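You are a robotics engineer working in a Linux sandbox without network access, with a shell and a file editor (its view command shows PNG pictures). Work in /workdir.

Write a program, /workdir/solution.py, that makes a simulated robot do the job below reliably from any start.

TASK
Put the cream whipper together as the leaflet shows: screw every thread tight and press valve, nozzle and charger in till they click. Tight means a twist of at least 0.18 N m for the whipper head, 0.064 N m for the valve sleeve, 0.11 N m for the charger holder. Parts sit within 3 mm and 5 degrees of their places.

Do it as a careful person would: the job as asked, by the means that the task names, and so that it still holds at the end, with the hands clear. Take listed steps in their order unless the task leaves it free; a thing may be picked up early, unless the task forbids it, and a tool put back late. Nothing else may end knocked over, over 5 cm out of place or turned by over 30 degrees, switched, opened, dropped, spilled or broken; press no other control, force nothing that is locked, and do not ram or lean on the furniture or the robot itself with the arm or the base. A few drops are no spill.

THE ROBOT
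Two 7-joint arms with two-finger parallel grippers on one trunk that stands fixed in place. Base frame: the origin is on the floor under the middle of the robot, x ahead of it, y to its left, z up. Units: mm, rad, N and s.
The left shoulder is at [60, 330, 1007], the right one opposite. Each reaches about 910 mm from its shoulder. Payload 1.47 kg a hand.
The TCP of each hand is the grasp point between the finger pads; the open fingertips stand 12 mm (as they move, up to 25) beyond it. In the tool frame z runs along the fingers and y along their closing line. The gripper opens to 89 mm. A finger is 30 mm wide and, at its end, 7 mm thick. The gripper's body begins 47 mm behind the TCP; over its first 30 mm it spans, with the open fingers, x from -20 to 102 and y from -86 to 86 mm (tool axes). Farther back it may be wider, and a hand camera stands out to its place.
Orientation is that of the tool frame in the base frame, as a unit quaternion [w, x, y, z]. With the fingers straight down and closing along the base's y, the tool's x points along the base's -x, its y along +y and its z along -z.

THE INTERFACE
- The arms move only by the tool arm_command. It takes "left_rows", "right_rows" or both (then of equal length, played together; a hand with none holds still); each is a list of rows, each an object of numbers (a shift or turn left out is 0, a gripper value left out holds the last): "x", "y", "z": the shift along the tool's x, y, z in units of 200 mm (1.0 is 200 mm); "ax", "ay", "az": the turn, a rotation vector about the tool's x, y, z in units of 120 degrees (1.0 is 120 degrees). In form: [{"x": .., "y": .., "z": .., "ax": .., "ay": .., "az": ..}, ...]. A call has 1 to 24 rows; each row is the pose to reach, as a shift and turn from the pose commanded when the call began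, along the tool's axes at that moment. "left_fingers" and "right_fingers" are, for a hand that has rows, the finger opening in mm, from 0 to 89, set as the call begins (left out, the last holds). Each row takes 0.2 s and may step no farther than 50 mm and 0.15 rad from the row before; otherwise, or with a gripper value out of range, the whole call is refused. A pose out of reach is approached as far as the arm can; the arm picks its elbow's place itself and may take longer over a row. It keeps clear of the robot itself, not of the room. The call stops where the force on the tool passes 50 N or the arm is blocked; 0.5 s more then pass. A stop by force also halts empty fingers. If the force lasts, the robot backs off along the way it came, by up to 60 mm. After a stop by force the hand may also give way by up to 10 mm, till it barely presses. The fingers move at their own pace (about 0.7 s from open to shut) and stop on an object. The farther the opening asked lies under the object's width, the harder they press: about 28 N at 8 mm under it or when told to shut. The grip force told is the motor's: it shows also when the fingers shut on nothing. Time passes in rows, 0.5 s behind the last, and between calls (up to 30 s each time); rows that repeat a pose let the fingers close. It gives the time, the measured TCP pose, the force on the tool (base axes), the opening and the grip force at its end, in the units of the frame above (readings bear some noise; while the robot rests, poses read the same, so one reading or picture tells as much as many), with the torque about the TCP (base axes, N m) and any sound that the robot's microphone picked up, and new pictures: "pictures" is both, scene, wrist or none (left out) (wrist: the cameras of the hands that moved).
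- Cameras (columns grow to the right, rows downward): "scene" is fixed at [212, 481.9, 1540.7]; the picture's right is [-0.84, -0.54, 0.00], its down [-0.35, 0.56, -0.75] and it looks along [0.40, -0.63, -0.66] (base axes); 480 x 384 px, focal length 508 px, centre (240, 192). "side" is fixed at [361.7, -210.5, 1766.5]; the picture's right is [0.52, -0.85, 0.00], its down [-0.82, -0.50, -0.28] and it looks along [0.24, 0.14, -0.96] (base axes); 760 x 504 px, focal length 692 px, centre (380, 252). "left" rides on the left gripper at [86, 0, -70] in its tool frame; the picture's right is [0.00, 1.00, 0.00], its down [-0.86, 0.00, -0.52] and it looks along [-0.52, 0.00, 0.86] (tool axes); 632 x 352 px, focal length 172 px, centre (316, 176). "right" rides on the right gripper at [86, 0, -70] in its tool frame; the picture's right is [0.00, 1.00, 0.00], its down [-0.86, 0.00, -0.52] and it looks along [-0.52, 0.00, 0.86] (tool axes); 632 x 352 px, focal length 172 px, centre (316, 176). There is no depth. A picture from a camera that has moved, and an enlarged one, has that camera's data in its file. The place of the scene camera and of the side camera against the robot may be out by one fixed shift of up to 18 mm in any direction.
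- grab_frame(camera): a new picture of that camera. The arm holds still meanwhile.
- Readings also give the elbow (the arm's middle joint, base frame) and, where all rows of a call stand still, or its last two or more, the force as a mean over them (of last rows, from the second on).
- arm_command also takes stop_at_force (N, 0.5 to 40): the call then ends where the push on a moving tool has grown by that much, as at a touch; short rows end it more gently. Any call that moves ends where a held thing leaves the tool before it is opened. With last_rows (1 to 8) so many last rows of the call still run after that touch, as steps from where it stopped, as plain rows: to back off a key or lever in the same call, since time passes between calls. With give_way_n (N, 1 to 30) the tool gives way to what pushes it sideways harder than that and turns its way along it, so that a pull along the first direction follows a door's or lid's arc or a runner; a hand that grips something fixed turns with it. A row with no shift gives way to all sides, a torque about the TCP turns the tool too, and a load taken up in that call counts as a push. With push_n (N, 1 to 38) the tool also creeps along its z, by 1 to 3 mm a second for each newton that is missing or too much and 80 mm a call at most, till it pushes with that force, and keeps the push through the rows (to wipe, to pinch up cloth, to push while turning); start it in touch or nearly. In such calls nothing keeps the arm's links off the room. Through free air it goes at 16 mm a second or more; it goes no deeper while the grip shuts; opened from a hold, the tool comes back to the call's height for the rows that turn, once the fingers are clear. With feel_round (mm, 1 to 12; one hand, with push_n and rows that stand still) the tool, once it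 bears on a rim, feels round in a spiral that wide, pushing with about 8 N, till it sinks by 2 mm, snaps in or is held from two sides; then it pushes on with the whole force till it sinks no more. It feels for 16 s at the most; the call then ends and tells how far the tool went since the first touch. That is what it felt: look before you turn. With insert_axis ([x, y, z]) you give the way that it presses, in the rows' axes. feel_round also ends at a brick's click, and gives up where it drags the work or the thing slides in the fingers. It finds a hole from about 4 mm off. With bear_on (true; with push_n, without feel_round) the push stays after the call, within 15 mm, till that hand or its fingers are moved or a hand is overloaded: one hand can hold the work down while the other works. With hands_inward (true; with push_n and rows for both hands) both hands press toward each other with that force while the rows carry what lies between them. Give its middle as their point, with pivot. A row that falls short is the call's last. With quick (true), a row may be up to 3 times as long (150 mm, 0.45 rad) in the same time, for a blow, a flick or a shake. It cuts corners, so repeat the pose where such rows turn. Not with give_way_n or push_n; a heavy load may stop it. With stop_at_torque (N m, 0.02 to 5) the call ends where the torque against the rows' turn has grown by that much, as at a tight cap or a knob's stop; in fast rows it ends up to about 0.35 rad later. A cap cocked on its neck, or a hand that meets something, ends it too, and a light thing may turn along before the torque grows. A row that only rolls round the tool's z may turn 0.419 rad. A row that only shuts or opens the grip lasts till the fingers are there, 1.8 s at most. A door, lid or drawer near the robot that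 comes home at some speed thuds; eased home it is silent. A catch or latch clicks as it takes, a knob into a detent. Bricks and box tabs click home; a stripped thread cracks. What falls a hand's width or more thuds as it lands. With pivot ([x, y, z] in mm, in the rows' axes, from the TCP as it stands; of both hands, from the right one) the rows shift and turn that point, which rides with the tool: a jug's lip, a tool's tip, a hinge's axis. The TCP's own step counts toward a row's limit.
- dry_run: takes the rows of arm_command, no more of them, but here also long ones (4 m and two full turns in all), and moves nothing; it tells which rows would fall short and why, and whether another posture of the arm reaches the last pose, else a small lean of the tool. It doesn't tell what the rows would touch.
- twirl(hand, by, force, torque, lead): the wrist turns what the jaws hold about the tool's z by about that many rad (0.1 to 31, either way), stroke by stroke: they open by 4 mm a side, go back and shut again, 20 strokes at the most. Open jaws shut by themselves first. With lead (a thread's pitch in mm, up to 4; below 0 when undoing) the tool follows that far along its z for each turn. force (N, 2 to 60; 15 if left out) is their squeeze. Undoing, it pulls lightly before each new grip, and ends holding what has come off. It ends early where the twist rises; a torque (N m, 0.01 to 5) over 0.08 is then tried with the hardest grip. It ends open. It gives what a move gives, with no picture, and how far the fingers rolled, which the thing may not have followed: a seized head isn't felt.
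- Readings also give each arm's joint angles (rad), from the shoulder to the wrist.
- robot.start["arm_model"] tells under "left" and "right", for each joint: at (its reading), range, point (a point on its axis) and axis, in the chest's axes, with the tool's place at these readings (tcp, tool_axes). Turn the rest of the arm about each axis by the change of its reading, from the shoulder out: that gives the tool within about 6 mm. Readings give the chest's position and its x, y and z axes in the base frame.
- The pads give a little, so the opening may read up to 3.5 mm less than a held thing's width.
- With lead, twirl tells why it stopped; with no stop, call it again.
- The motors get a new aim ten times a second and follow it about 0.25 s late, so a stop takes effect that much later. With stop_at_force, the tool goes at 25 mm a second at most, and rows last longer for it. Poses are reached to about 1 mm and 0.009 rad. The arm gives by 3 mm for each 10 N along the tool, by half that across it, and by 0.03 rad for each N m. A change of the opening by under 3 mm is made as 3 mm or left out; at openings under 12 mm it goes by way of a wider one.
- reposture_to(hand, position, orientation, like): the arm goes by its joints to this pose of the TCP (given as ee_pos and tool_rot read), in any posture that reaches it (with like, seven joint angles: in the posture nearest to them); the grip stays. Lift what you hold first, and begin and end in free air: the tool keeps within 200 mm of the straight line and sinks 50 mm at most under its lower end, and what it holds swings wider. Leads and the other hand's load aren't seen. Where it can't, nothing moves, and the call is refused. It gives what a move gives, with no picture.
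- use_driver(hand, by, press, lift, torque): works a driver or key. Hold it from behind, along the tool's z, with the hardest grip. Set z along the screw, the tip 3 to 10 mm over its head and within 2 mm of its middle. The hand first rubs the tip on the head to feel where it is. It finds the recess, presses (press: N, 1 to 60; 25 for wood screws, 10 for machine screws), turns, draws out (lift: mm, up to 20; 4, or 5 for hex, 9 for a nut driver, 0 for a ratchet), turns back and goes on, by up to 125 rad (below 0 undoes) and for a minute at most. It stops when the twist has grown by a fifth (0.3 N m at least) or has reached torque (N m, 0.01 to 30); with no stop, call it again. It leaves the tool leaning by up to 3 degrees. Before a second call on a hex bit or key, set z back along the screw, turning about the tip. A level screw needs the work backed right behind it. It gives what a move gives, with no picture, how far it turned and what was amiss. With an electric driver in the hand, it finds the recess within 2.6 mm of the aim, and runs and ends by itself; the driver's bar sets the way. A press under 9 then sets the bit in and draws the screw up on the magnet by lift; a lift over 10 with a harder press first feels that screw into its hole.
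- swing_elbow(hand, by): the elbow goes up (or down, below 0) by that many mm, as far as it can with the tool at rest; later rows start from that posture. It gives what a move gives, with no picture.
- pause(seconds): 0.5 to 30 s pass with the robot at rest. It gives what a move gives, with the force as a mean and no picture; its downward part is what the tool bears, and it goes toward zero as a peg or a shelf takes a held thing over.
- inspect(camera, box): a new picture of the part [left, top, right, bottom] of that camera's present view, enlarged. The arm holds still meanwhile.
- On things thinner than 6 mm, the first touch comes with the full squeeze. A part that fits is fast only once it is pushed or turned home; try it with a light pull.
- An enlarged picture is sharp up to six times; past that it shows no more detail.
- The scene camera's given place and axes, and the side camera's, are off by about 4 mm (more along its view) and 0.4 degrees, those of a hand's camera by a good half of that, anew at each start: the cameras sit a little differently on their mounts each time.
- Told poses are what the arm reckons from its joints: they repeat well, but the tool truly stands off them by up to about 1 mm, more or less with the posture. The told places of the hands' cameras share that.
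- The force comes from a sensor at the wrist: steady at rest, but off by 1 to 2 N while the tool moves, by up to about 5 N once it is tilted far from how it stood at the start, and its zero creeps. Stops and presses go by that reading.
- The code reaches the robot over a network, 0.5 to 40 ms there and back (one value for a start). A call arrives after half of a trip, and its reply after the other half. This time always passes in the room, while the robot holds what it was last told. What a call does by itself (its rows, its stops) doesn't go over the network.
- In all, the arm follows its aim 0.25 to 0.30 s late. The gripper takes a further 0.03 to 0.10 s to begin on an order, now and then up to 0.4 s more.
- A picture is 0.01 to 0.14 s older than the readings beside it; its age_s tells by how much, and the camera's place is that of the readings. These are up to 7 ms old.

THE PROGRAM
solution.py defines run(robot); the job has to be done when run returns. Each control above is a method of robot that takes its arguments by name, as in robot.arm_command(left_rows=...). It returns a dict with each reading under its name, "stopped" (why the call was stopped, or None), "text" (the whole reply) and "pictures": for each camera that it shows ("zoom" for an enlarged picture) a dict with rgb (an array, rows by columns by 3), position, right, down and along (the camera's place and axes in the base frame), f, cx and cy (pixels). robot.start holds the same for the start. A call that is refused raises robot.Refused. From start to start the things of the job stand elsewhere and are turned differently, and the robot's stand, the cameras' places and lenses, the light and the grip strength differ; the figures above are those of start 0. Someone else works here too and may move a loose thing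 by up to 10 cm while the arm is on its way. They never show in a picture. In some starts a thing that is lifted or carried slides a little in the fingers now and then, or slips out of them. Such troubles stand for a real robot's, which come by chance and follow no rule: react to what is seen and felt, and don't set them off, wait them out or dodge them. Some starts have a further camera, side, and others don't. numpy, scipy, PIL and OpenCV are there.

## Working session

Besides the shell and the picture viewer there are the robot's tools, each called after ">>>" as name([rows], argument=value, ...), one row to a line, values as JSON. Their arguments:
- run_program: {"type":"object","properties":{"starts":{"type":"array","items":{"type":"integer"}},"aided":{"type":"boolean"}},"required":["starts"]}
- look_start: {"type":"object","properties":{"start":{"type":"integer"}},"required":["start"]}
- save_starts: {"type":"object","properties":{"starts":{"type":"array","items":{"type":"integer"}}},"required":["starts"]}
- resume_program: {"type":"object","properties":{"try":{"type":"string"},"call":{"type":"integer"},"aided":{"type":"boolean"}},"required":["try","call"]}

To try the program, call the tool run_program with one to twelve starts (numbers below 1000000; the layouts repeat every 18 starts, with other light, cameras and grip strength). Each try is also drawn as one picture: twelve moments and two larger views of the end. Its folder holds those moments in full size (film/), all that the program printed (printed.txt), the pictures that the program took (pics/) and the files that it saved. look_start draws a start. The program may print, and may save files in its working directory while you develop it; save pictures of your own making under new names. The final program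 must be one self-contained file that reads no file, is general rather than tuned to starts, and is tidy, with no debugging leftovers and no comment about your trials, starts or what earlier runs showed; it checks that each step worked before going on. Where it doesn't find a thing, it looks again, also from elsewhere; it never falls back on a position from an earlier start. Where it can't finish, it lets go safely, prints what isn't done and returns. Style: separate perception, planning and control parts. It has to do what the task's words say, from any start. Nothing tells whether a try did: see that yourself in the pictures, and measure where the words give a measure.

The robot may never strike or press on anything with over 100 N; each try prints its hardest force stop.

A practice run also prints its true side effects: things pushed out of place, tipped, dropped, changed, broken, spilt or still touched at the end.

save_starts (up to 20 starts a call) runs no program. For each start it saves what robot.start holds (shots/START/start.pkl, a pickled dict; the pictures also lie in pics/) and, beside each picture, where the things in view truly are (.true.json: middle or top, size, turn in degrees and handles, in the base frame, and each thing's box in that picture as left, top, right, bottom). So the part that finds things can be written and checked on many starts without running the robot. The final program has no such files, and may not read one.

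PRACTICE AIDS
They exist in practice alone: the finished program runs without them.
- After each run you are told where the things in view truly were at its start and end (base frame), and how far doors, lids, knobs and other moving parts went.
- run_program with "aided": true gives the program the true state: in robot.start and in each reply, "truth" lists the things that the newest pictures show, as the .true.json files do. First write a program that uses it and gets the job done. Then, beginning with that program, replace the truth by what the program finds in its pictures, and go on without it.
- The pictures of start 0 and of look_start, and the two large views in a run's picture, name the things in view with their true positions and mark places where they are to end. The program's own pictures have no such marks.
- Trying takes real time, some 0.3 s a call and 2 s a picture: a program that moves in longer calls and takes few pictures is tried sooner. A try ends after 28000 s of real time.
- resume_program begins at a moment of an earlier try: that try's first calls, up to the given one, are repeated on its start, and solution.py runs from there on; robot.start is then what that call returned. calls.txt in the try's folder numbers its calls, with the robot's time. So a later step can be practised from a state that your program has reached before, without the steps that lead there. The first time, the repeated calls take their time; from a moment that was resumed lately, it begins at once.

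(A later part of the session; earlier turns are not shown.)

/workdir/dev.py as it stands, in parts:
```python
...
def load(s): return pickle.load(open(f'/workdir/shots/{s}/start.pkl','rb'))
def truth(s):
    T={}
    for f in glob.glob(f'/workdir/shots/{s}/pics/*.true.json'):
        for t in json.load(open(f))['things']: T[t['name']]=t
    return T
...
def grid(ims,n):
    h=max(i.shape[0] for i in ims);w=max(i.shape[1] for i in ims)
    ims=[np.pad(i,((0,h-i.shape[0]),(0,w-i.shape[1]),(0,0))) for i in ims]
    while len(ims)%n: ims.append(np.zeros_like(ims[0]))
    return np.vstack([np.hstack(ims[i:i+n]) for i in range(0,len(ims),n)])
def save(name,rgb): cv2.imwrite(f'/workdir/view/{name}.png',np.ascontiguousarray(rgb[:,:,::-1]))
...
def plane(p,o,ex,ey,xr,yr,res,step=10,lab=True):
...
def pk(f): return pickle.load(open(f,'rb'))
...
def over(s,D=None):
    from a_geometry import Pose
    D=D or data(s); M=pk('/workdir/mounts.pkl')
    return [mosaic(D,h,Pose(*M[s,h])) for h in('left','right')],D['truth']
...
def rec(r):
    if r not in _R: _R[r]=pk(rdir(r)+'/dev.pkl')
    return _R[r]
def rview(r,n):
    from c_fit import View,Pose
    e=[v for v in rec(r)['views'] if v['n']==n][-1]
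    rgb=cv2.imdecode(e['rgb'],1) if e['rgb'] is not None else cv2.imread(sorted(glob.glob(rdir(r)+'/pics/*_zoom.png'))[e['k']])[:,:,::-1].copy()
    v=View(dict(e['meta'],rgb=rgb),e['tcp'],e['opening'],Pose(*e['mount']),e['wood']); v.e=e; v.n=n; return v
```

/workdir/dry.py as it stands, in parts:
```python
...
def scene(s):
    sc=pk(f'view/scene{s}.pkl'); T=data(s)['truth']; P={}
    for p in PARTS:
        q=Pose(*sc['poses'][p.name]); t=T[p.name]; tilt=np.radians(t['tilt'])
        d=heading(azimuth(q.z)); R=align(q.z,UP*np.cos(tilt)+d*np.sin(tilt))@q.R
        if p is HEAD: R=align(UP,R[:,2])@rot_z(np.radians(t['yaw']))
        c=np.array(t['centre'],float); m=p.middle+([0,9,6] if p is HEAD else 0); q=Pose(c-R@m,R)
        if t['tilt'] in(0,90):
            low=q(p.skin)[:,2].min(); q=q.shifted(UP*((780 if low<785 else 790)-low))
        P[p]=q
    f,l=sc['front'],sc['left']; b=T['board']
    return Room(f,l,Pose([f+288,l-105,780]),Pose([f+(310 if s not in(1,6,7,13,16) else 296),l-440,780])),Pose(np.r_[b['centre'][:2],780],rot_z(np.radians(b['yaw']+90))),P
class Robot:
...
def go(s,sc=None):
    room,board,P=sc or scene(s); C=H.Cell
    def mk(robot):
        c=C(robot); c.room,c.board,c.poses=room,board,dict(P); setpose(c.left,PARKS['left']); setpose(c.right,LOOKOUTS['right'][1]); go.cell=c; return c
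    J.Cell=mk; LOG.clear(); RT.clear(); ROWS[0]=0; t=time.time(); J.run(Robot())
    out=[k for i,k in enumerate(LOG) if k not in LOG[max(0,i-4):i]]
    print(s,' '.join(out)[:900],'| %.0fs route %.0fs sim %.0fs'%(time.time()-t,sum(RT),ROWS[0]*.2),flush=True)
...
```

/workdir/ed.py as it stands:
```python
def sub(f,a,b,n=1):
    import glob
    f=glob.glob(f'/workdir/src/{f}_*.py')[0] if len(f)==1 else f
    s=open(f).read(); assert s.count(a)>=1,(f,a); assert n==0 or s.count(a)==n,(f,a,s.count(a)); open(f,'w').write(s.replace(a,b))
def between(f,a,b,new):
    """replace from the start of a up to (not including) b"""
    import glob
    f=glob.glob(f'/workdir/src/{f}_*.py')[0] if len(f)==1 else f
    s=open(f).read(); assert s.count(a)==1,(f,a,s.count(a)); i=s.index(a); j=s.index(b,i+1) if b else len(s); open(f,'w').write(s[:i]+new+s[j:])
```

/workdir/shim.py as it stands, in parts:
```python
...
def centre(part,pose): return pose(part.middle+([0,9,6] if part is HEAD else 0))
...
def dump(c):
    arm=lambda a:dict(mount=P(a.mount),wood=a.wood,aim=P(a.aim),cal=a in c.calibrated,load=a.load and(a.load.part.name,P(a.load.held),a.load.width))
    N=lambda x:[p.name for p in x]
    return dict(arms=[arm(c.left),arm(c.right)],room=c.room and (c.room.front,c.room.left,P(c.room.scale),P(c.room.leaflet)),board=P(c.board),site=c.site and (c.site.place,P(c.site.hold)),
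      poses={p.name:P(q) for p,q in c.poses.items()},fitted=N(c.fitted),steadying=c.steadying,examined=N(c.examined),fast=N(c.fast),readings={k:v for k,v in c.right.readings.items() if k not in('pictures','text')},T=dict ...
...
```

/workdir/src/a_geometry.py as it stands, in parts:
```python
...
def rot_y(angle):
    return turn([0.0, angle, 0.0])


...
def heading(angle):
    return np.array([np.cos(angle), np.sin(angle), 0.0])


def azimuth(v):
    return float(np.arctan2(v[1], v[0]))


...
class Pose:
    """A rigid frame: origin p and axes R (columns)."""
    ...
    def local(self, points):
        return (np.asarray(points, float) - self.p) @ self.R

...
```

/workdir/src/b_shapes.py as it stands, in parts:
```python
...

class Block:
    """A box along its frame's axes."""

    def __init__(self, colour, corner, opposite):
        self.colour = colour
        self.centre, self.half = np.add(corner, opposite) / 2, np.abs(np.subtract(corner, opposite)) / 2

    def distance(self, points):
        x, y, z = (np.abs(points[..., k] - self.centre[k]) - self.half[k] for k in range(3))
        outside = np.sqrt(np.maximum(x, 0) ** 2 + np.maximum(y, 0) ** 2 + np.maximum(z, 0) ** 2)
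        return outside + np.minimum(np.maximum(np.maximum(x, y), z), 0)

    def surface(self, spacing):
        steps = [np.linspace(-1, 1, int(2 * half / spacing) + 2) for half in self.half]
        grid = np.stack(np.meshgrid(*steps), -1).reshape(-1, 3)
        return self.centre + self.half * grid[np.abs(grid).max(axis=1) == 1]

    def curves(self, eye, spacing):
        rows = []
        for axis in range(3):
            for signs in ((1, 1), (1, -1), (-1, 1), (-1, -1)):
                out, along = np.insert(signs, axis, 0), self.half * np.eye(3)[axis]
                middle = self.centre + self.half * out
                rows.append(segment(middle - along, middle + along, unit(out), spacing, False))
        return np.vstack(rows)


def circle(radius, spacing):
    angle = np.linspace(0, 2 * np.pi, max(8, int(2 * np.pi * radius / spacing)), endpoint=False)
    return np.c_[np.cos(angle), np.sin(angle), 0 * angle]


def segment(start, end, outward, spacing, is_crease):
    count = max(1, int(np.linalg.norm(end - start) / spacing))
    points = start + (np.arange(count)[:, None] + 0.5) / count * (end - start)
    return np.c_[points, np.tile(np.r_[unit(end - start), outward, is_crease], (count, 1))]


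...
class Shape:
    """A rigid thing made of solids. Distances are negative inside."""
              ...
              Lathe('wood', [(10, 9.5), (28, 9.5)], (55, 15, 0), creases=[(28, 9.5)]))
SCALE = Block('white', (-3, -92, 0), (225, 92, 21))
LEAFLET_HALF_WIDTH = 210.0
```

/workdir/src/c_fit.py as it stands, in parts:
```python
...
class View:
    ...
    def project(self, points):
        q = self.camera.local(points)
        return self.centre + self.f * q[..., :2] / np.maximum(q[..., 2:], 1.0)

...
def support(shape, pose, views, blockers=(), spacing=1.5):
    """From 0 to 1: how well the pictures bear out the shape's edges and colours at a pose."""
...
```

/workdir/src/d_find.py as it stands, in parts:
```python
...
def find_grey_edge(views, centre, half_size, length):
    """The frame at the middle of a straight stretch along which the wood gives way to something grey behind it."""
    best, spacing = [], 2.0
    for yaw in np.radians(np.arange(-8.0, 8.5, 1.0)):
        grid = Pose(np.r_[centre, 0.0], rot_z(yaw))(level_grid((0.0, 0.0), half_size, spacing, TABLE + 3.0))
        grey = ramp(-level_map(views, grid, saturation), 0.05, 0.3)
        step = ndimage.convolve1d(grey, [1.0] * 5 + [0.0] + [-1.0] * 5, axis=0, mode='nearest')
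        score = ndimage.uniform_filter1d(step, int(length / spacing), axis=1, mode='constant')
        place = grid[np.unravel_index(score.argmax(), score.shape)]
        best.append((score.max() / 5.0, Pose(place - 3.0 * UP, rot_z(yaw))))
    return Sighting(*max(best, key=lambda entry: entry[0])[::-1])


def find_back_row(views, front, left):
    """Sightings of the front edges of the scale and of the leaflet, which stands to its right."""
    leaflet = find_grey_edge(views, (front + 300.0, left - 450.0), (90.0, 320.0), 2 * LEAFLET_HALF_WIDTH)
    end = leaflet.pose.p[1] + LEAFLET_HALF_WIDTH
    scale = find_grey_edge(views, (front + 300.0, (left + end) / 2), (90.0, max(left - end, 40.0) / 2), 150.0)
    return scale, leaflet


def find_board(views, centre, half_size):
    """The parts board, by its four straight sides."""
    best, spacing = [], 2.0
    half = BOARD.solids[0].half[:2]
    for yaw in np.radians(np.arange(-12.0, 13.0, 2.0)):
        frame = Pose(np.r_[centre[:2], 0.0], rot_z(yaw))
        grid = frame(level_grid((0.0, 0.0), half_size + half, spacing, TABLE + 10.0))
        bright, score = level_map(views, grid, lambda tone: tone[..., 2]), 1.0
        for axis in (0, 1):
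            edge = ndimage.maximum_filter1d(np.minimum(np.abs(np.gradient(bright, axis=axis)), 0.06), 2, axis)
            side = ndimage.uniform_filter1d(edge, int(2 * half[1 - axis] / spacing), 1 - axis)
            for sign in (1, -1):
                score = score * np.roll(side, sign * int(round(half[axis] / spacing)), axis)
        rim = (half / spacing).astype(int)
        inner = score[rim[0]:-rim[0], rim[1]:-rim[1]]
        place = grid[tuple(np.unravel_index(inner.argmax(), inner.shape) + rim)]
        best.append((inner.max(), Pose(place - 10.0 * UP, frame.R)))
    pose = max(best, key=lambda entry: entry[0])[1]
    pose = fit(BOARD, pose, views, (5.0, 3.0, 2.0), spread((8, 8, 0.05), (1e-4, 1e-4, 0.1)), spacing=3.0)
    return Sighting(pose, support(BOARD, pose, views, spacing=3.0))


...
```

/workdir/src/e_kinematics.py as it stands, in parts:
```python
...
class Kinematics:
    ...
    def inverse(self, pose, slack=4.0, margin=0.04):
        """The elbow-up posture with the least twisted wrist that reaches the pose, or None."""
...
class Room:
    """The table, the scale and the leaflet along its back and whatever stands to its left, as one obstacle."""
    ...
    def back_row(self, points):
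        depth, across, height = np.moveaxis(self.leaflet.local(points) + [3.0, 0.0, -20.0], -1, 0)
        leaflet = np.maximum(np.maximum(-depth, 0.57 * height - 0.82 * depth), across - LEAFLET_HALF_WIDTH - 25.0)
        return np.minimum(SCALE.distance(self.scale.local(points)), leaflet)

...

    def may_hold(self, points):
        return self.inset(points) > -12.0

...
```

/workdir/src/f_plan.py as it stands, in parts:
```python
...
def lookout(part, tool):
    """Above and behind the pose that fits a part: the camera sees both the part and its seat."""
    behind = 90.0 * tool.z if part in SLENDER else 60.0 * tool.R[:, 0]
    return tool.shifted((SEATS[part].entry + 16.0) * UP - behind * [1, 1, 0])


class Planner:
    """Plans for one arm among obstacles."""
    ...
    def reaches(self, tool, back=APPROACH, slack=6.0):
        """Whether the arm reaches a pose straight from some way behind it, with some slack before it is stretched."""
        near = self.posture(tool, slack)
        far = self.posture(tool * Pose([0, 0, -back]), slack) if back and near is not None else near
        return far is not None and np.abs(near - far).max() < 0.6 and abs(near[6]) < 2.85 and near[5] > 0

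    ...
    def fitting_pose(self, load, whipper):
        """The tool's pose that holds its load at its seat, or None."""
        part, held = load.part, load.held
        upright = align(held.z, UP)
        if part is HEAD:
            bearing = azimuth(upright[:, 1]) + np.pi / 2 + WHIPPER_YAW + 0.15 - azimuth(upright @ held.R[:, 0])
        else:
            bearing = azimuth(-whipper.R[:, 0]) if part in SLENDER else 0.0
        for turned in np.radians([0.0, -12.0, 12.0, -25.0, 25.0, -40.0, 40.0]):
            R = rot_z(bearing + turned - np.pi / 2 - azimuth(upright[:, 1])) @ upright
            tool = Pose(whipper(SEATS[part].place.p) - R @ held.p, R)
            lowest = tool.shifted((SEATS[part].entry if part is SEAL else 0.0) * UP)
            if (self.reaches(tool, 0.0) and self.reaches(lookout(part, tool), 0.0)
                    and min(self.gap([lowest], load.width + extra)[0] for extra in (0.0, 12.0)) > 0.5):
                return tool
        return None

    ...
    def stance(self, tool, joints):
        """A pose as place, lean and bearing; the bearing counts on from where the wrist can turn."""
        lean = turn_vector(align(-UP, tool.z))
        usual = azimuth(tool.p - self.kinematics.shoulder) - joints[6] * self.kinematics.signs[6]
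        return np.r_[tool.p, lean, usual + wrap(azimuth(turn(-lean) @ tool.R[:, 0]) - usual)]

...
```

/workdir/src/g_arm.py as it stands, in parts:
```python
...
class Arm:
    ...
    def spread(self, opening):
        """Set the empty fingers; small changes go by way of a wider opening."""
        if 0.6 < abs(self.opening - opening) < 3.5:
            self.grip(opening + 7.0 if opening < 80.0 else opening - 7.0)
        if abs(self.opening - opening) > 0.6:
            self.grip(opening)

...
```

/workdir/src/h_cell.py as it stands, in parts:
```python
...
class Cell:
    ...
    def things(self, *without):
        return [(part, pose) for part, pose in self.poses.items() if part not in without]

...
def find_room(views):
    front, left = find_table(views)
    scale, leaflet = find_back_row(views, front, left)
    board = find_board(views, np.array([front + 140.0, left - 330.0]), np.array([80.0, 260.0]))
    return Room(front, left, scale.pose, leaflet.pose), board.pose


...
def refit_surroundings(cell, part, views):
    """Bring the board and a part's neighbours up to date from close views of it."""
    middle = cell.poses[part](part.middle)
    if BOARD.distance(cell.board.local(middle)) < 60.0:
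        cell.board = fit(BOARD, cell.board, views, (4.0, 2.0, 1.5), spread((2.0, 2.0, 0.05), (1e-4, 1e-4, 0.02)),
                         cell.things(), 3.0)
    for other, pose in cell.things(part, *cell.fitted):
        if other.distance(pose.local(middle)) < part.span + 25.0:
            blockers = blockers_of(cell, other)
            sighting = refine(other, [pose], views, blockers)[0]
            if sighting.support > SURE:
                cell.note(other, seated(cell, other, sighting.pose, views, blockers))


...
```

View /workdir/view/a.png

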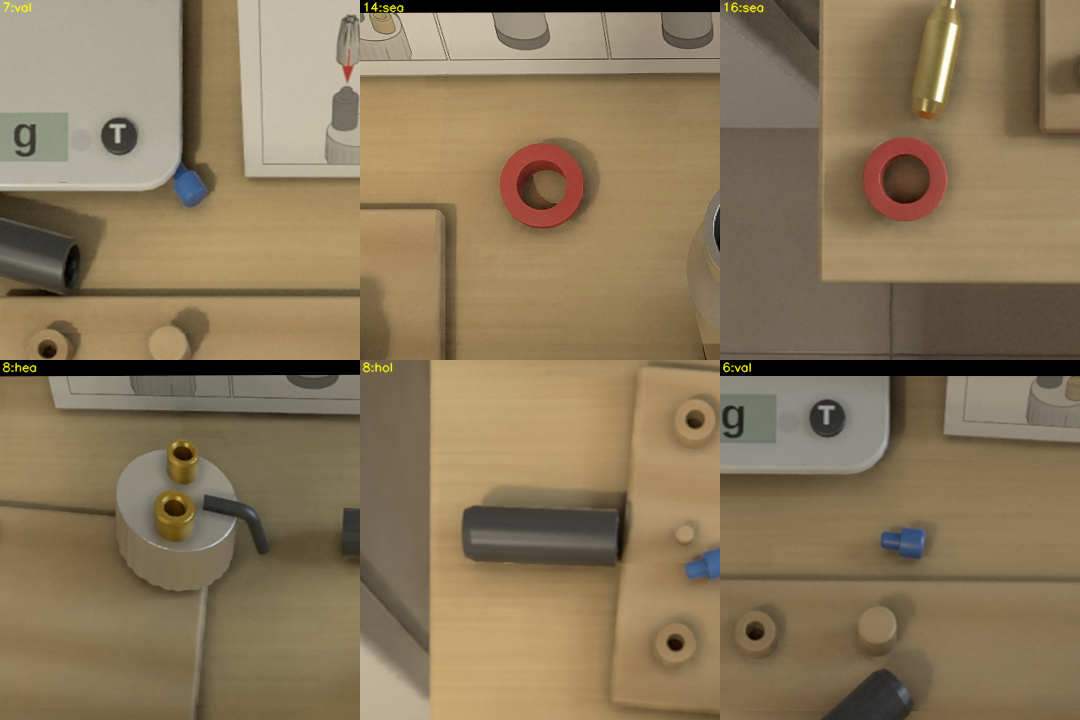

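```bash
cd /workdir; cat > s2.py <<'E'
from dry import *
ims=[]
for s in range(18):
    T=truth(s); t=T.get('kitchen scale'); sc=pk(f'view/scene{s}.pkl'); l=T.get('leaflet')
    print(s,t and (np.array(t['centre'])-[sc['front'],sc['left'],0],t['yaw'],t['size']),l and (np.array(l['centre'])-[sc['front'],sc['left'],0],l['yaw']))
for s in (7,0):
    vs,T=over(s); t=truth(s)['kitchen scale']; c=np.array(t['centre'])
    for v in vs:
        im=plane(dict(rgb=v.rgb,position=v.camera.p,right=v.camera.R[:,0],down=v.camera.R[:,1],along=v.camera.R[:,2],f=v.f,cx=v.centre[0]+.5,cy=v.centre[1]+.5),[c[0],c[1],798],[0,-1,0],[-1,0,0],(-110,110),(20,140),0.4,20); ims.append(im)
save('a',grid(ims,2))
E
python s2.py
```

```text
0 None None
1 None None
2 (array([ 391.5, -110. ,  789. ]), -90.0, [170.0, 220.0, 18.0]) None
3 None None
4 None None
5 None None
6 None None
7 None None
8 None None
9 None None
10 None None
11 None None
12 None None
13 None None
14 None None
15 None None
16 None None
17 None NoneTraceback (most recent call last):
  File "/workdir/s2.py", line 7, in <module>
    vs,T=over(s); t=truth(s)['kitchen scale']; c=np.array(t['centre'])
                    ~~~~~~~~^^^^^^^^^^^^^^^^^
KeyError: 'kitchen scale'
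```

View /workdir/view/a.png

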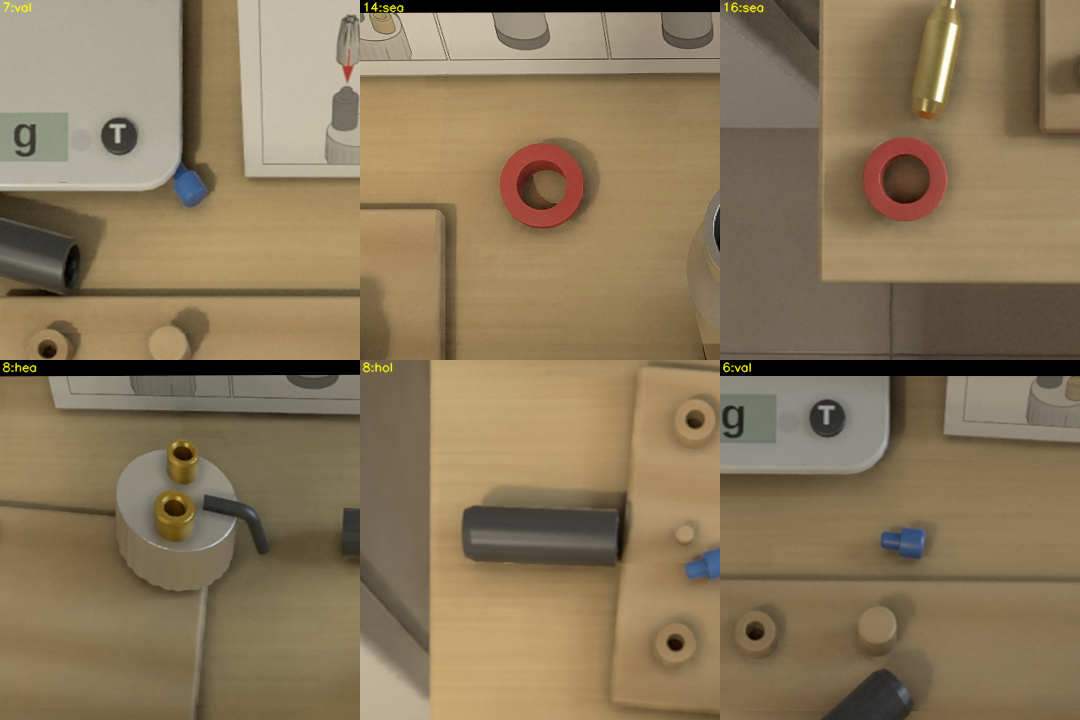

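```bash
cd /workdir; cat > s2.py <<'E'
from dry import *
ims=[]
for s in (7,0):
    vs,T=over(s); sc=pk(f'view/scene{s}.pkl'); c=np.array([round((sc['front']+391.5)/5)*5,round((sc['left']-110)/10)*10]); print(c,list(T))
    for v in vs:
        im=plane(dict(rgb=v.rgb,position=v.camera.p,right=v.camera.R[:,0],down=v.camera.R[:,1],along=v.camera.R[:,2],f=v.f,cx=v.centre[0]+.5,cy=v.centre[1]+.5),[c[0],c[1],798],[0,-1,0],[-1,0,0],(-110,110),(20,140),0.4,20); ims.append(im)
save('a',grid(ims,2))
E
python s2.py
```

```text
[840 270] ['bottle', 'seal', 'head', 'valve', 'sleeve', 'nozzle', 'charger', 'holder', 'board']
[840 170] ['bottle', 'seal', 'head', 'valve', 'sleeve', 'nozzle', 'charger', 'holder', 'board']
```

View /workdir/view/a.png

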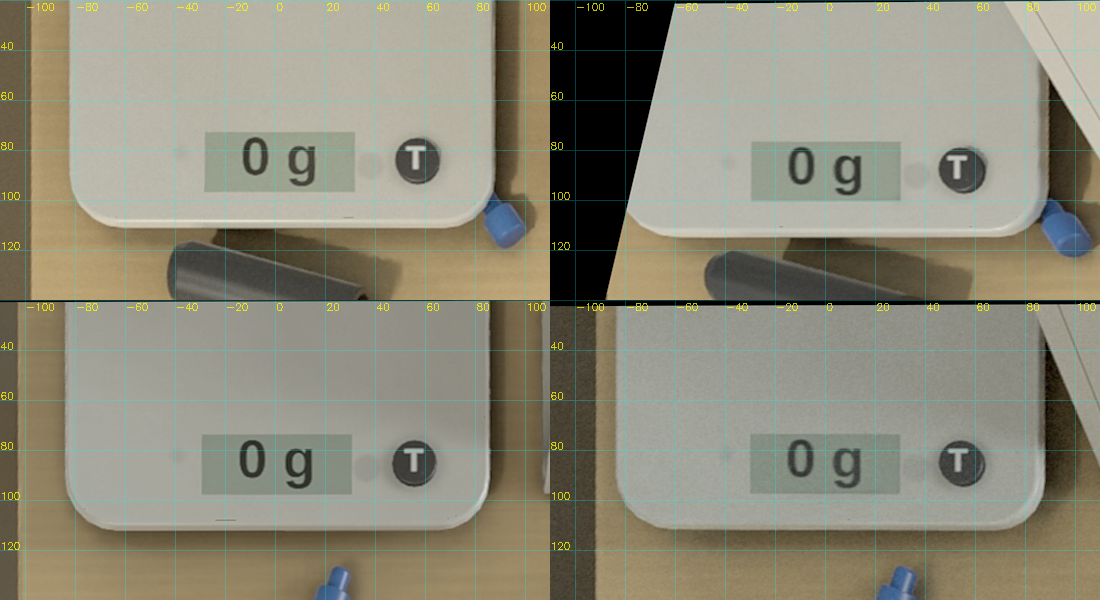

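```bash
cd /workdir; python - <<'E'
from dev import *
d=rec(32); T=list(d['states'].values())[5]['T']
for k in('leaflet','scale','button','board'): print({a:b for a,b in T[k].items() if a not in('box','n')})
import h_cell
vs=[rview(32,n) for n in (16,27)]
print([v.rgb.shape for v in vs])
save('a',cv2.resize(np.vstack([v.rgb[:700] for v in vs]),None,fx=.5,fy=.5,interpolation=cv2.INTER_AREA))
E
```

```text
{'name': 'leaflet', 'centre': [905.0, -215.0, 913.0], 'size': [420.0, 193.0, 265.0], 'yaw': -90.0, 'tilt': 0, 'foot_top_z': [780.0, 1045.0]}
{'name': 'kitchen scale', 'centre': [890.0, 120.0, 789.0], 'size': [170.0, 220.0, 18.0], 'yaw': -90.0, 'tilt': 0, 'foot_top_z': [780.0, 798.0]}
{'name': 'kitchen scale tare button', 'centre': [804.0, 65.0, 799.0], 'handles': [[804.0, 65.0, 801.0]], 'moves': 'slides', 'axis': [0.0, 0.0, -1.0], 'now': -0.0, 'shut_open': [0.0, 2.0]}
{'name': 'whipper parts board', 'centre': [645.0, 27.0, 794.0], 'size': [210.0, 170.0, 28.0], 'yaw': -89.0, 'tilt': 0, 'foot_top_z': [780.0, 808.0]}
[(1056, 1896, 3), (1056, 1896, 3)]
```

View /workdir/view/a.png

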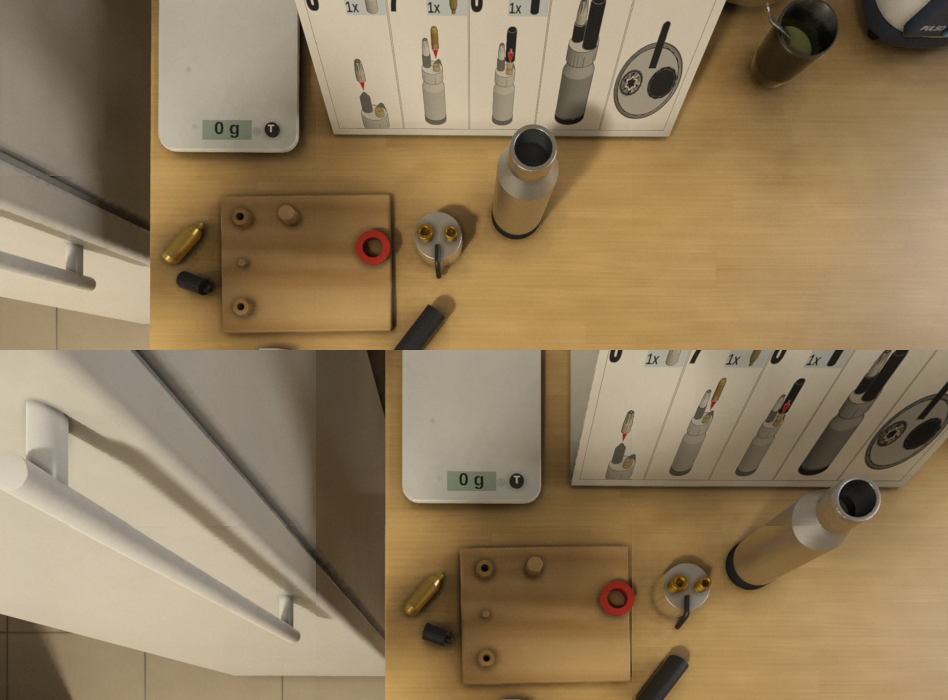

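```bash
cd /workdir; python - <<'E'
from dev import *
from h_cell import *
vs=[rview(32,n) for n in (16,27)]
ims=[]
for v in vs:
    im=np.ascontiguousarray(v.rgb.copy())
    for lean,col in((25,(255,0,0)),(30,(0,255,0)),(35,(0,0,255))):
        for y in(-5,-425):
            for s in np.arange(0,300,10.):
                u=v.project(np.array([808.5+s*np.sin(np.radians(lean)),y,781+s*np.cos(np.radians(lean))])); cv2.circle(im,tuple(u.round().astype(int)),2,col,-1)
    ims.append(im)
save('a',np.hstack([ims[0][:300,560:760],ims[0][:300,1300:1500],ims[1][:300,1100:1300],ims[1][:300,1696:1896]]))
E
```

```text
(no output)
```

View /workdir/view/a.png

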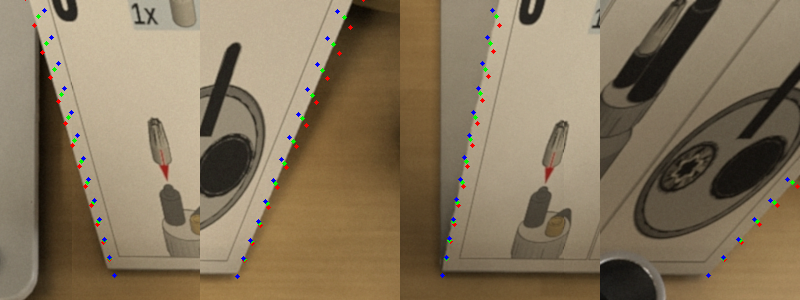

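```bash
cd /workdir; python - <<'E'
from ed import *
sub('b','''class Block:''','''class Plate(Lathe):
    """A level plate with round corners: a disc drawn out to all four sides."""

    def __init__(self, colour, rings, stretch):
        super().__init__(colour, rings)
        self.stretch = np.r_[stretch, 0.0]

    def distance(self, points):
        return super().distance(points - np.clip(points, -self.stretch, self.stretch))

    def surface(self, spacing):
        points = super().surface(spacing)
        return points + np.sign(points) * self.stretch

    def curves(self, eye, spacing):
        rows = [super().curves(eye, spacing)]
        rows[0][:, :3] += np.sign(rows[0][:, :3]) * self.stretch
        for (height, radius), out in itertools.product(zip(self.heights, self.radii), circle(0.0, 1.0)[::2]):
            middle, along = out * (self.stretch + radius) + height * UP, np.cross(UP, out) * self.stretch
            rows.append(segment(middle - along, middle + along, out, spacing, False))
        return np.vstack(rows)


class Block:''')
between('b',"SCALE = Block(",None,'''SCALE = Shape('scale', Plate('white', [(13.5, 20), (18, 20)], (90, 65)))
LEAFLET_HALF_WIDTH = 210.0
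LEAFLET = Shape('leaflet', Block('white', (0, -LEAFLET_HALF_WIDTH, 0), (4, LEAFLET_HALF_WIDTH, 297)))
LEAFLET_SLOPE = Pose([0, 0, 4], rot_y(np.radians(30.0)))
''')
between('d','def find_back_row','def find_board','''def fit_level(shape, pose, views, reaches, blockers=()):
    """Refine the pose of a thing that stands flat on the table."""
    return fit(shape, pose, views, reaches, spread((reaches[0], reaches[0], 0.05), (1e-4, 1e-4, 0.01 * reaches[0])),
               blockers, 3.0)


def find_back_row(views, front, left):
    """The poses of the scale and of the leaflet's lower edge, which stands to its right."""
    leaflet = find_grey_edge(views, (front + 300.0, left - 450.0), (90.0, 320.0), 2 * LEAFLET_HALF_WIDTH)
    leaflet = fit_level(LEAFLET, leaflet * LEAFLET_SLOPE, views, (20.0, 10.0, 4.0)) * LEAFLET_SLOPE.inverse()
    end = leaflet.p[1] + LEAFLET_HALF_WIDTH
    scale = find_grey_edge(views, (front + 300.0, (left + end) / 2), (90.0, max(left - end, 40.0) / 2), 150.0)
    return fit_level(SCALE, scale * Pose([104.0, 0, 0]), views, (16.0, 8.0, 4.0)), leaflet


''')
sub('d',"    return Sighting(*max(best, key=lambda entry: entry[0])[::-1])","    return max(best, key=lambda entry: entry[0])[1]")
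sub('d',"best.append((score.max() / 5.0, Pose(","best.append((score.max(), Pose(")
sub('d','''    pose = max(best, key=lambda entry: entry[0])[1]
    pose = fit(BOARD, pose, views, (5.0, 3.0, 2.0), spread((8, 8, 0.05), (1e-4, 1e-4, 0.1)), spacing=3.0)
    return Sighting(pose, support(BOARD, pose, views, spacing=3.0))
''','''    return fit_level(BOARD, max(best, key=lambda entry: entry[0])[1], views, (6.0, 3.0, 2.0))
''')
sub('h',"return Room(front, left, scale.pose, leaflet.pose), board.pose","return Room(front, left, scale, leaflet), board")
sub('h','''        cell.board = fit(BOARD, cell.board, views, (4.0, 2.0, 1.5), spread((2.0, 2.0, 0.05), (1e-4, 1e-4, 0.02)),
                         cell.things(), 3.0)
''','''        cell.board = fit_level(BOARD, cell.board, views, (4.0, 2.0, 1.5), cell.things())
    if SCALE.distance(cell.room.scale.local(middle)) < 60.0:
        cell.room.scale = fit_level(SCALE, cell.room.scale, views, (4.0, 2.0, 1.5), cell.things())
''')
sub('h',"Bring the board and a part's neighbours","Bring the board, the scale and a part's neighbours")
between('e',"        depth, across, height = np.moveaxis","    def may_hold",'''        depth, across, height = np.moveaxis(self.leaflet.local(points) + [4.0, 0.0, -8.0], -1, 0)
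        leaflet = np.maximum(np.maximum(-depth, 0.5 * height - 0.866 * depth), across - LEAFLET_HALF_WIDTH - 4.0)
        return np.minimum(SCALE.distance(self.scale.local(points)), leaflet)

    def inset(self, points):
        """How far points lie inside the table's free top, seen from above."""
        low = points[..., :3] * [1, 1, 0] + (TABLE + 14.0) * UP
        return np.min([low[..., 0] - self.front, self.left - low[..., 1], self.back_row(low)], axis=0)

''')
sub('dry.py',"Pose([f+288,l-105,780]),Pose([f+(310 if s not in(1,6,7,13,16) else 296),l-440,780])","*pk(f'view/back{s}.pkl')[:2]")
sub('dry.py',"return Room(f,l,*pk(f'view/back{s}.pkl')[:2])","return Room(f,l,*[Pose(*q) for q in pk(f'view/back{s}.pkl')])")
E
cat > s3.py <<'E'
from dev import *
from h_cell import *
for s in range(18):
    vs,T=over(s); sc=pk(f'view/scene{s}.pkl'); f,l=sc['front'],sc['left']
    a,b=find_back_row(vs,f,l); o=np.array([f,l,780])
    bd=find_board(vs,np.array([f+140,l-330]),np.array([80.,260.]))
    print(s,f,l,a.p,'%.1f'%np.degrees(azimuth(a.R[:,0])),b.p,'%.1f'%np.degrees(azimuth(b.R[:,0])),(bd.p-T['board']['centre'])[:2],'%.1f'%(np.degrees(azimuth(bd.R[:,0]))-90-T['board']['yaw']))
    pickle.dump([(a.p,a.R),(b.p,b.R)],open(f'view/back{s}.pkl','wb'))
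vs=[rview(32,n) for n in (16,27)]; print([q.p for q in find_back_row(vs,497.5,233)])
E
python s3.py
```

```text
0 448.0 278.0 [840.49 169.26 780.  ] 0.0 [ 750.51 -149.26  780.  ] 0.1 [ 0.86 -0.34] 0.2
1 499.0 180.5 [889.47  71.36 779.99] 0.1 [ 797.43 -267.01  780.  ] 0.9 [-0.57  1.01] -0.2
2 398.5 230.0 [789.06 121.38 779.98] 0.4 [ 709.11 -214.2   780.01] 0.2 [-1.25  0.77] 0.3
3 499.0 231.5 [890.41 120.72 780.  ] -0.8 [ 807.51 -213.7   780.  ] 0.2 [0.31 2.33] -0.2
4 445.0 180.5 [841.    70.2  780.02] -0.1 [ 757.39 -248.43  780.  ] 0.1 [0.51 0.09] 0.4
5 398.5 278.0 [790.2  167.16 780.  ] -0.2 [ 708.27 -164.53  780.01] -0.1 [-0.61 -1.57] 0.1
6 497.5 327.5 [891.31 218.42 780.  ] -0.0 [ 794.83 -103.46  780.  ] -3.0 [1.35 0.05] -0.1
7 448.0 377.0 [841.1  267.74 780.  ] -0.0 [738.6 -57.7 780. ] -0.1 [-0.19 -1.89] -0.1
8 499.0 230.0 [890.97 119.1  780.  ] -0.1 [ 805.44 -219.19  780.  ] -0.6 [ 2.99 -0.11] -0.2
9 497.5 179.0 [888.43  69.47 780.  ] 0.0 [ 807.36 -266.13  780.  ] 0.3 [-1.92 -0.46] -0.1
10 448.0 378.5 [841.13 268.66 780.  ] -0.1 [758.75 -65.87 780.  ] -0.1 [-0.15  0.21] 0.2
11 449.5 378.5 [840.26 270.93 779.99] 0.5 [759.96 -63.91 780.  ] 0.1 [-0.78 -0.09] -0.3
12 499.0 378.5 [892.41 272.17 780.  ] 2.2 [801.98 -68.04 780.  ] 1.8 [1.53 0.09] 0.4
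13 497.5 231.5 [889.08 121.23 780.  ] -0.2 [ 788.55 -199.78  780.  ] -1.5 [-2.99  1.58] -0.1
14 497.5 327.5 [889.96 218.95 780.  ] 0.7 [ 799.09 -106.82  780.  ] 0.3 [-1.37 -0.46] -0.4
15 448.0 279.5 [840.86 170.05 780.  ] -0.1 [ 759.92 -165.37  780.  ] 0.1 [1.   0.16] 0.1
16 494.5 228.5 [893.35 119.94 780.  ] -0.2 [ 791.07 -201.37  780.  ] 2.6 [ 2.48 -0.76] -0.0
17 449.5 329.0 [841.51 219.25 779.99] 0.3 [ 758.25 -115.53  780.01] -0.1 [0.05 0.6 ] -0.3
[array([891.16, 121.59, 780.02]), array([ 808.42, -213.9 ,  780.  ])]
```

```bash
cd /workdir; python - <<'E'
from ed import *
sub('b',"""        for (height, radius), out in itertools.product(zip(self.heights, self.radii), circle(0.0, 1.0)[::2]):
""","""        sides = [heading(quarter * np.pi / 2) for quarter in range(4)]
        for (height, radius), out in itertools.product(zip(self.heights, self.radii), sides):
""")
E
cat > s4.py <<'E'
from dry import *
import dry
_r=Planner.route
def route(self,tool,joints,goal,opening,load=None):
    r=_r(self,tool,joints,goal,opening,load)
    if r is None:
        print('FAIL',self.stance(tool,joints),self.stance(goal,self.kinematics.inverse(goal)),self.gap([tool,goal],opening,load),joints,self.kinematics.inverse(goal))
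        for s,p in self.obstacles: print(getattr(s,'name','room'),Planner(self.kinematics,self.room,[(s,p)]).gap([tool,goal],opening,load))
    return r
Planner.route=route
for s in map(int,sys.argv[1:]): go(s)
E
(OMP_NUM_THREADS=1 python s4.py 16 7 > /tmp/d1.txt 2>&1 &) ; OMP_NUM_THREADS=1 python s4.py 14 6; sleep 8; cat /tmp/d1.txt
```

```text
FAIL [735.9  -33.43 832.09   0.11  -0.24   0.     0.45] [ 563.89 -305.    959.09    0.     -0.26    0.      0.  ] [24.    0.98] [ 0.41  0.91  0.    1.16  0.01  0.81 -0.04] [ 0.05 -0.05  0.    2.2  -0.02  0.73  0.07]
room [24. 30.]
board [24. 30.]
head [24. 30.]
sleeve [24. 30.]
holder [24. 30.]
bottle [24.   26.23]
valve [24. 30.]
nozzle [24. 30.]
charger [24. 30.]
gripper [24.    0.98]
arm [24. 30.]
14 bot>0.0 val>0.5 noz>L0.1 cha>L0.0 sea1.4 [route None 6s [736. -33. 832.]->[ 564. -305.  959.] seal] <Setback: there is no free way for the hand.> sea0.0 hea0.5 val0.1 sle1.4 noz0.2 cha0.1 hol0.4 | 55s route 47s sim 383s
6 bot>0.0 val>L2.0 noz>L0.0 cha>L0.1 hol>L0.1 sea0.0 hea0.4 val0.2 sle0.1 noz0.0 cha0.0 hol0.0 | 53s route 42s sim 399s
FAIL [550.18 182.32 831.18   0.08  -0.09   0.     0.74] [ 562.47 -305.    958.18   -0.     -0.12    0.      0.  ] [24.    1.73] [ 0.81  0.9   0.    1.13 -0.01  0.99  0.07] [ 0.05  0.03  0.    2.06 -0.01  0.93  0.06]
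room [24. 30.]
board [24. 30.]
head [24. 30.]
valve [24. 30.]
sleeve [24. 30.]
nozzle [24. 30.]
bottle [24.   27.75]
charger [24. 30.]
holder [24. 30.]
gripper [24.    1.73]
arm [24. 30.]
16 bot>0.0 cha>L0.0 hol>0.1 sea0.5 [route None 13s [550. 182. 831.]->[ 562. -305.  958.] seal] <Setback: there is no free way for the hand.> sea0.0 hea1.1 val0.1 sle0.1 noz0.6 cha0.1 hol0.1 | 53s route 40s sim 338s
7 bot>0.0 val>L3.5 sle>0.1 noz>L2.3 cha>L1.4 hol>L2.3 sea1.4 hea0.0 val0.1 sle0.1 noz0.1 cha0.1 hol0.0 | 53s route 40s sim 434s
```

```bash
cd /workdir; python - <<'E'
from ed import *
sub('f',"if part in SLENDER else 0.0\n        for turned","if part in SLENDER else 0.7\n        for turned")
sub('f','''            if (self.reaches(tool, 0.0) and self.reaches(lookout(part, tool), 0.0)
''','''            watch = lookout(part, tool)
            if (self.reaches(tool, 0.0) and self.reaches(watch, 0.0) and self.gap([watch], load.width, load)[0] > 10.0
''')
E
(OMP_NUM_THREADS=1 python dry.py 16 8 > /tmp/d1.txt 2>&1 &) ; OMP_NUM_THREADS=1 python dry.py 14 4; sleep 8; cat /tmp/d1.txt; cat solution.py
```

```text
14 bot>0.0 val>0.5 noz>L0.1 cha>L0.0 sea1.4 hea0.5 [route None 11s [642.  89. 844.]->[ 575. -334.  964.] head] <Setback: there is no free way for the hand.> hea0.0 val0.1 sle1.7 noz0.2 cha0.1 hol0.4 | 35s route 27s sim 376s
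4 bot>0.0 noz>0.3 hol>0.1 sea0.0 hea1.3 val0.3 sle0.3 noz0.1 cha0.2 hol0.1 | 24s route 15s sim 328s
16 bot>0.0 cha>L0.0 hol>0.1 sea0.5 hea1.1 val0.1 sle0.3 noz0.6 cha0.1 hol0.1 | 37s route 25s sim 325s
import sys; sys.path[:0]=['/workdir']
import shim
def run(robot): shim.run(robot)
```

>>> run_program(starts=[0,1,2,4], aided=true)

```text
start 0: the program ran to its end; ended at 511 s after 293 calls; force stops 0; side effects: none; picture: runs/034_start0/film.png
truly, at the start (base frame, mm): whipper bottle middle [659.0, -172.0, 847.0], turned -69.0 degrees; red seal middle [489.0, -59.0, 785.0], turned 77.0 degrees; whipper head middle [666.0, -51.0, 802.0], turned -10.0 degrees; blue valve middle [707.0, 148.0, 787.0], turned 72.0 degrees; valve sleeve middle [546.0, -48.0, 791.0], turned -157.0 degrees; star nozzle middle [686.0, 213.0, 788.0], turned 165.0 degrees; cream charger middle [561.0, 47.0, 799.0], turned 178.0 degrees; charger holder middle [647.0, 53.0, 804.0], turned -111.0 degrees; whipper parts board middle [595.0, 75.0, 794.0], turned -90.0 degrees
truly, at the end (base frame, mm): whipper bottle middle [579.0, -337.0, 847.0], turned -73.0 degrees; red seal middle [489.0, -59.0, 785.0], turned 77.0 degrees; whipper head middle [666.0, -51.0, 802.0], turned -10.0 degrees; blue valve middle [588.0, 120.0, 797.0], turned 180.0 degrees; valve sleeve middle [567.0, -73.0, 791.0], turned 90.0 degrees; star nozzle middle [609.0, -1.0, 798.0], turned 90.0 degrees; cream charger middle [561.0, 47.0, 799.0], turned 178.0 degrees; charger holder middle [647.0, 53.0, 804.0], turned -111.0 degrees
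truly, parts that move: kitchen scale tare button slides from 0 (shut) to 2 (open) mm: -0 at the start, -0 to -0 on the way, -0 at the end; blender speed dial turns from 0 (shut) to 135 (open) degrees: 0 at the start, 0 to 0 on the way, 0 at the end

start 1: the program ran to its end; ended at 563 s after 311 calls; force stops 0; side effects: none; picture: runs/034_start1/film.png
truly, at the start (base frame, mm): whipper bottle middle [708.0, -292.0, 847.0], turned -96.0 degrees; red seal middle [531.0, -135.0, 785.0], turned -108.0 degrees; whipper head middle [686.0, -177.0, 800.0], turned 105.0 degrees; blue valve middle [600.0, -190.0, 787.0], turned 87.0 degrees; valve sleeve middle [693.0, 129.0, 791.0], turned 126.0 degrees; star nozzle middle [609.0, 109.0, 788.0], turned 143.0 degrees; cream charger middle [542.0, 27.0, 789.0], turned 171.0 degrees; charger holder middle [726.0, 74.0, 803.0], turned 98.0 degrees; whipper parts board middle [648.0, -33.0, 794.0], turned -91.0 degrees
truly, at the end (base frame, mm): whipper bottle middle [627.0, -305.0, 847.0], turned -94.0 degrees; red seal middle [598.0, -101.0, 795.0], turned 158.0 degrees; whipper head middle [686.0, -177.0, 800.0], turned 105.0 degrees; blue valve middle [698.0, -241.0, 787.0], turned 0.0 degrees; valve sleeve middle [639.0, 14.0, 801.0], turned -90.0 degrees; star nozzle middle [609.0, 109.0, 788.0], turned 143.0 degrees; cream charger middle [618.0, -41.0, 799.0], turned 90.0 degrees; charger holder middle [726.0, 74.0, 803.0], turned 96.0 degrees
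truly, parts that move: kitchen scale tare button slides from 0 (shut) to 2 (open) mm: -0 at the start, -0 to -0 on the way, -0 at the end; blender speed dial turns from 0 (shut) to 135 (open) degrees: 0 at the start, 0 to 0 on the way, 0 at the end; pulse button slides from 0 (shut) to 3 (open) mm: -0 at the start, -0 to -0 on the way, -0 at the end

start 2: the program ran to its end; ended at 971 s after 531 calls; force stops 0; side effects: none; picture: runs/034_start2/film.png
truly, at the start (base frame, mm): whipper bottle middle [611.0, -212.0, 847.0], turned -86.0 degrees; red seal middle [491.0, -156.0, 785.0], turned 5.0 degrees; whipper head middle [612.0, -6.0, 810.0], turned 124.0 degrees; blue valve middle [466.0, 182.0, 787.0], turned 81.0 degrees; valve sleeve middle [671.0, -84.0, 791.0], turned 152.0 degrees; star nozzle middle [465.0, 89.0, 798.0], turned -19.0 degrees; cream charger middle [553.0, 183.0, 789.0], turned -9.0 degrees; charger holder middle [660.0, 106.0, 793.0], turned -13.0 degrees; whipper parts board middle [545.0, 25.0, 794.0], turned -90.0 degrees; kitchen scale tare button middle [704.0, 65.0, 799.0], slid to -0.0 (shut 0.0, open 2.0); kitchen scale middle [790.0, 120.0, 789.0], turned -90.0 degrees
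truly, at the end (base frame, mm): whipper bottle middle [528.0, -379.0, 847.0], turned -82.0 degrees; red seal middle [529.0, -379.0, 913.0], turned -41.0 degrees; whipper head middle [537.0, -380.0, 920.0], turned -92.0 degrees; blue valve middle [529.0, -363.0, 941.0], turned -103.0 degrees; valve sleeve middle [529.0, -363.0, 946.0], turned -107.0 degrees; star nozzle middle [498.0, 49.0, 798.0], turned 90.0 degrees; cream charger middle [538.0, 8.0, 799.0], turned -45.0 degrees; charger holder middle [578.0, -114.0, 794.0], turned -90.0 degrees; freezer door middle [618.0, 608.0, 1265.0], turned to 0.0 degrees (shut 0.0, open 112.0)
truly, parts that move: kitchen scale tare button slides from 0 (shut) to 2 (open) mm: -0 at the start, -0 to -0 on the way, -0 at the end; freezer door turns from 0 (shut) to 112 (open) degrees: 0 at the start, 0 to 0 on the way, 0 at the end; blender speed dial turns from 0 (shut) to 135 (open) degrees: 0 at the start, 0 to 0 on the way, 0 at the end

start 4: the program ran to its end; ended at 298 s after 253 calls; force stops 0; side effects: none; picture: runs/034_start4/film.png
truly, at the start (base frame, mm): whipper bottle middle [620.0, -285.0, 847.0], turned -76.0 degrees; red seal middle [636.0, -163.0, 785.0], turned 90.0 degrees; whipper head middle [479.0, -123.0, 807.0], turned -8.0 degrees; blue valve middle [704.0, -163.0, 787.0], turned 74.0 degrees; valve sleeve middle [580.0, 22.0, 801.0], turned -10.0 degrees; star nozzle middle [510.0, 118.0, 788.0], turned 118.0 degrees; cream charger middle [541.0, -10.0, 799.0], turned 0.0 degrees; charger holder middle [487.0, -225.0, 794.0], turned -142.0 degrees; whipper parts board middle [572.0, -16.0, 794.0], turned -91.0 degrees
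truly, at the end (base frame, mm): whipper bottle middle [579.0, -336.0, 847.0], turned -76.0 degrees; red seal middle [579.0, -335.0, 913.0], turned 115.0 degrees; whipper head middle [597.0, -76.0, 810.0], turned -88.0 degrees; blue valve middle [704.0, -163.0, 787.0], turned 74.0 degrees; valve sleeve middle [580.0, 22.0, 801.0], turned -10.0 degrees; star nozzle middle [529.0, 124.0, 788.0], turned -90.0 degrees; cream charger middle [541.0, -10.0, 799.0], turned 0.0 degrees; charger holder middle [568.0, -437.0, 793.0], turned -135.0 degrees; freezer door middle [668.0, 558.0, 1265.0], turned to 0.0 degrees (shut 0.0, open 112.0)
truly, parts that move: freezer door turns from 0 (shut) to 112 (open) degrees: 0 at the start, 0 to 0 on the way, 0 at the end; kitchen scale tare button slides from 0 (shut) to 2 (open) mm: -0 at the start, -0 to -0 on the way, -0 at the end; blender speed dial turns from 0 (shut) to 135 (open) degrees: 0 at the start, 0 to 0 on the way, 0 at the end; pulse button slides from 0 (shut) to 3 (open) mm: -0 at the start, -0 to -0 on the way, -0 at the end
```

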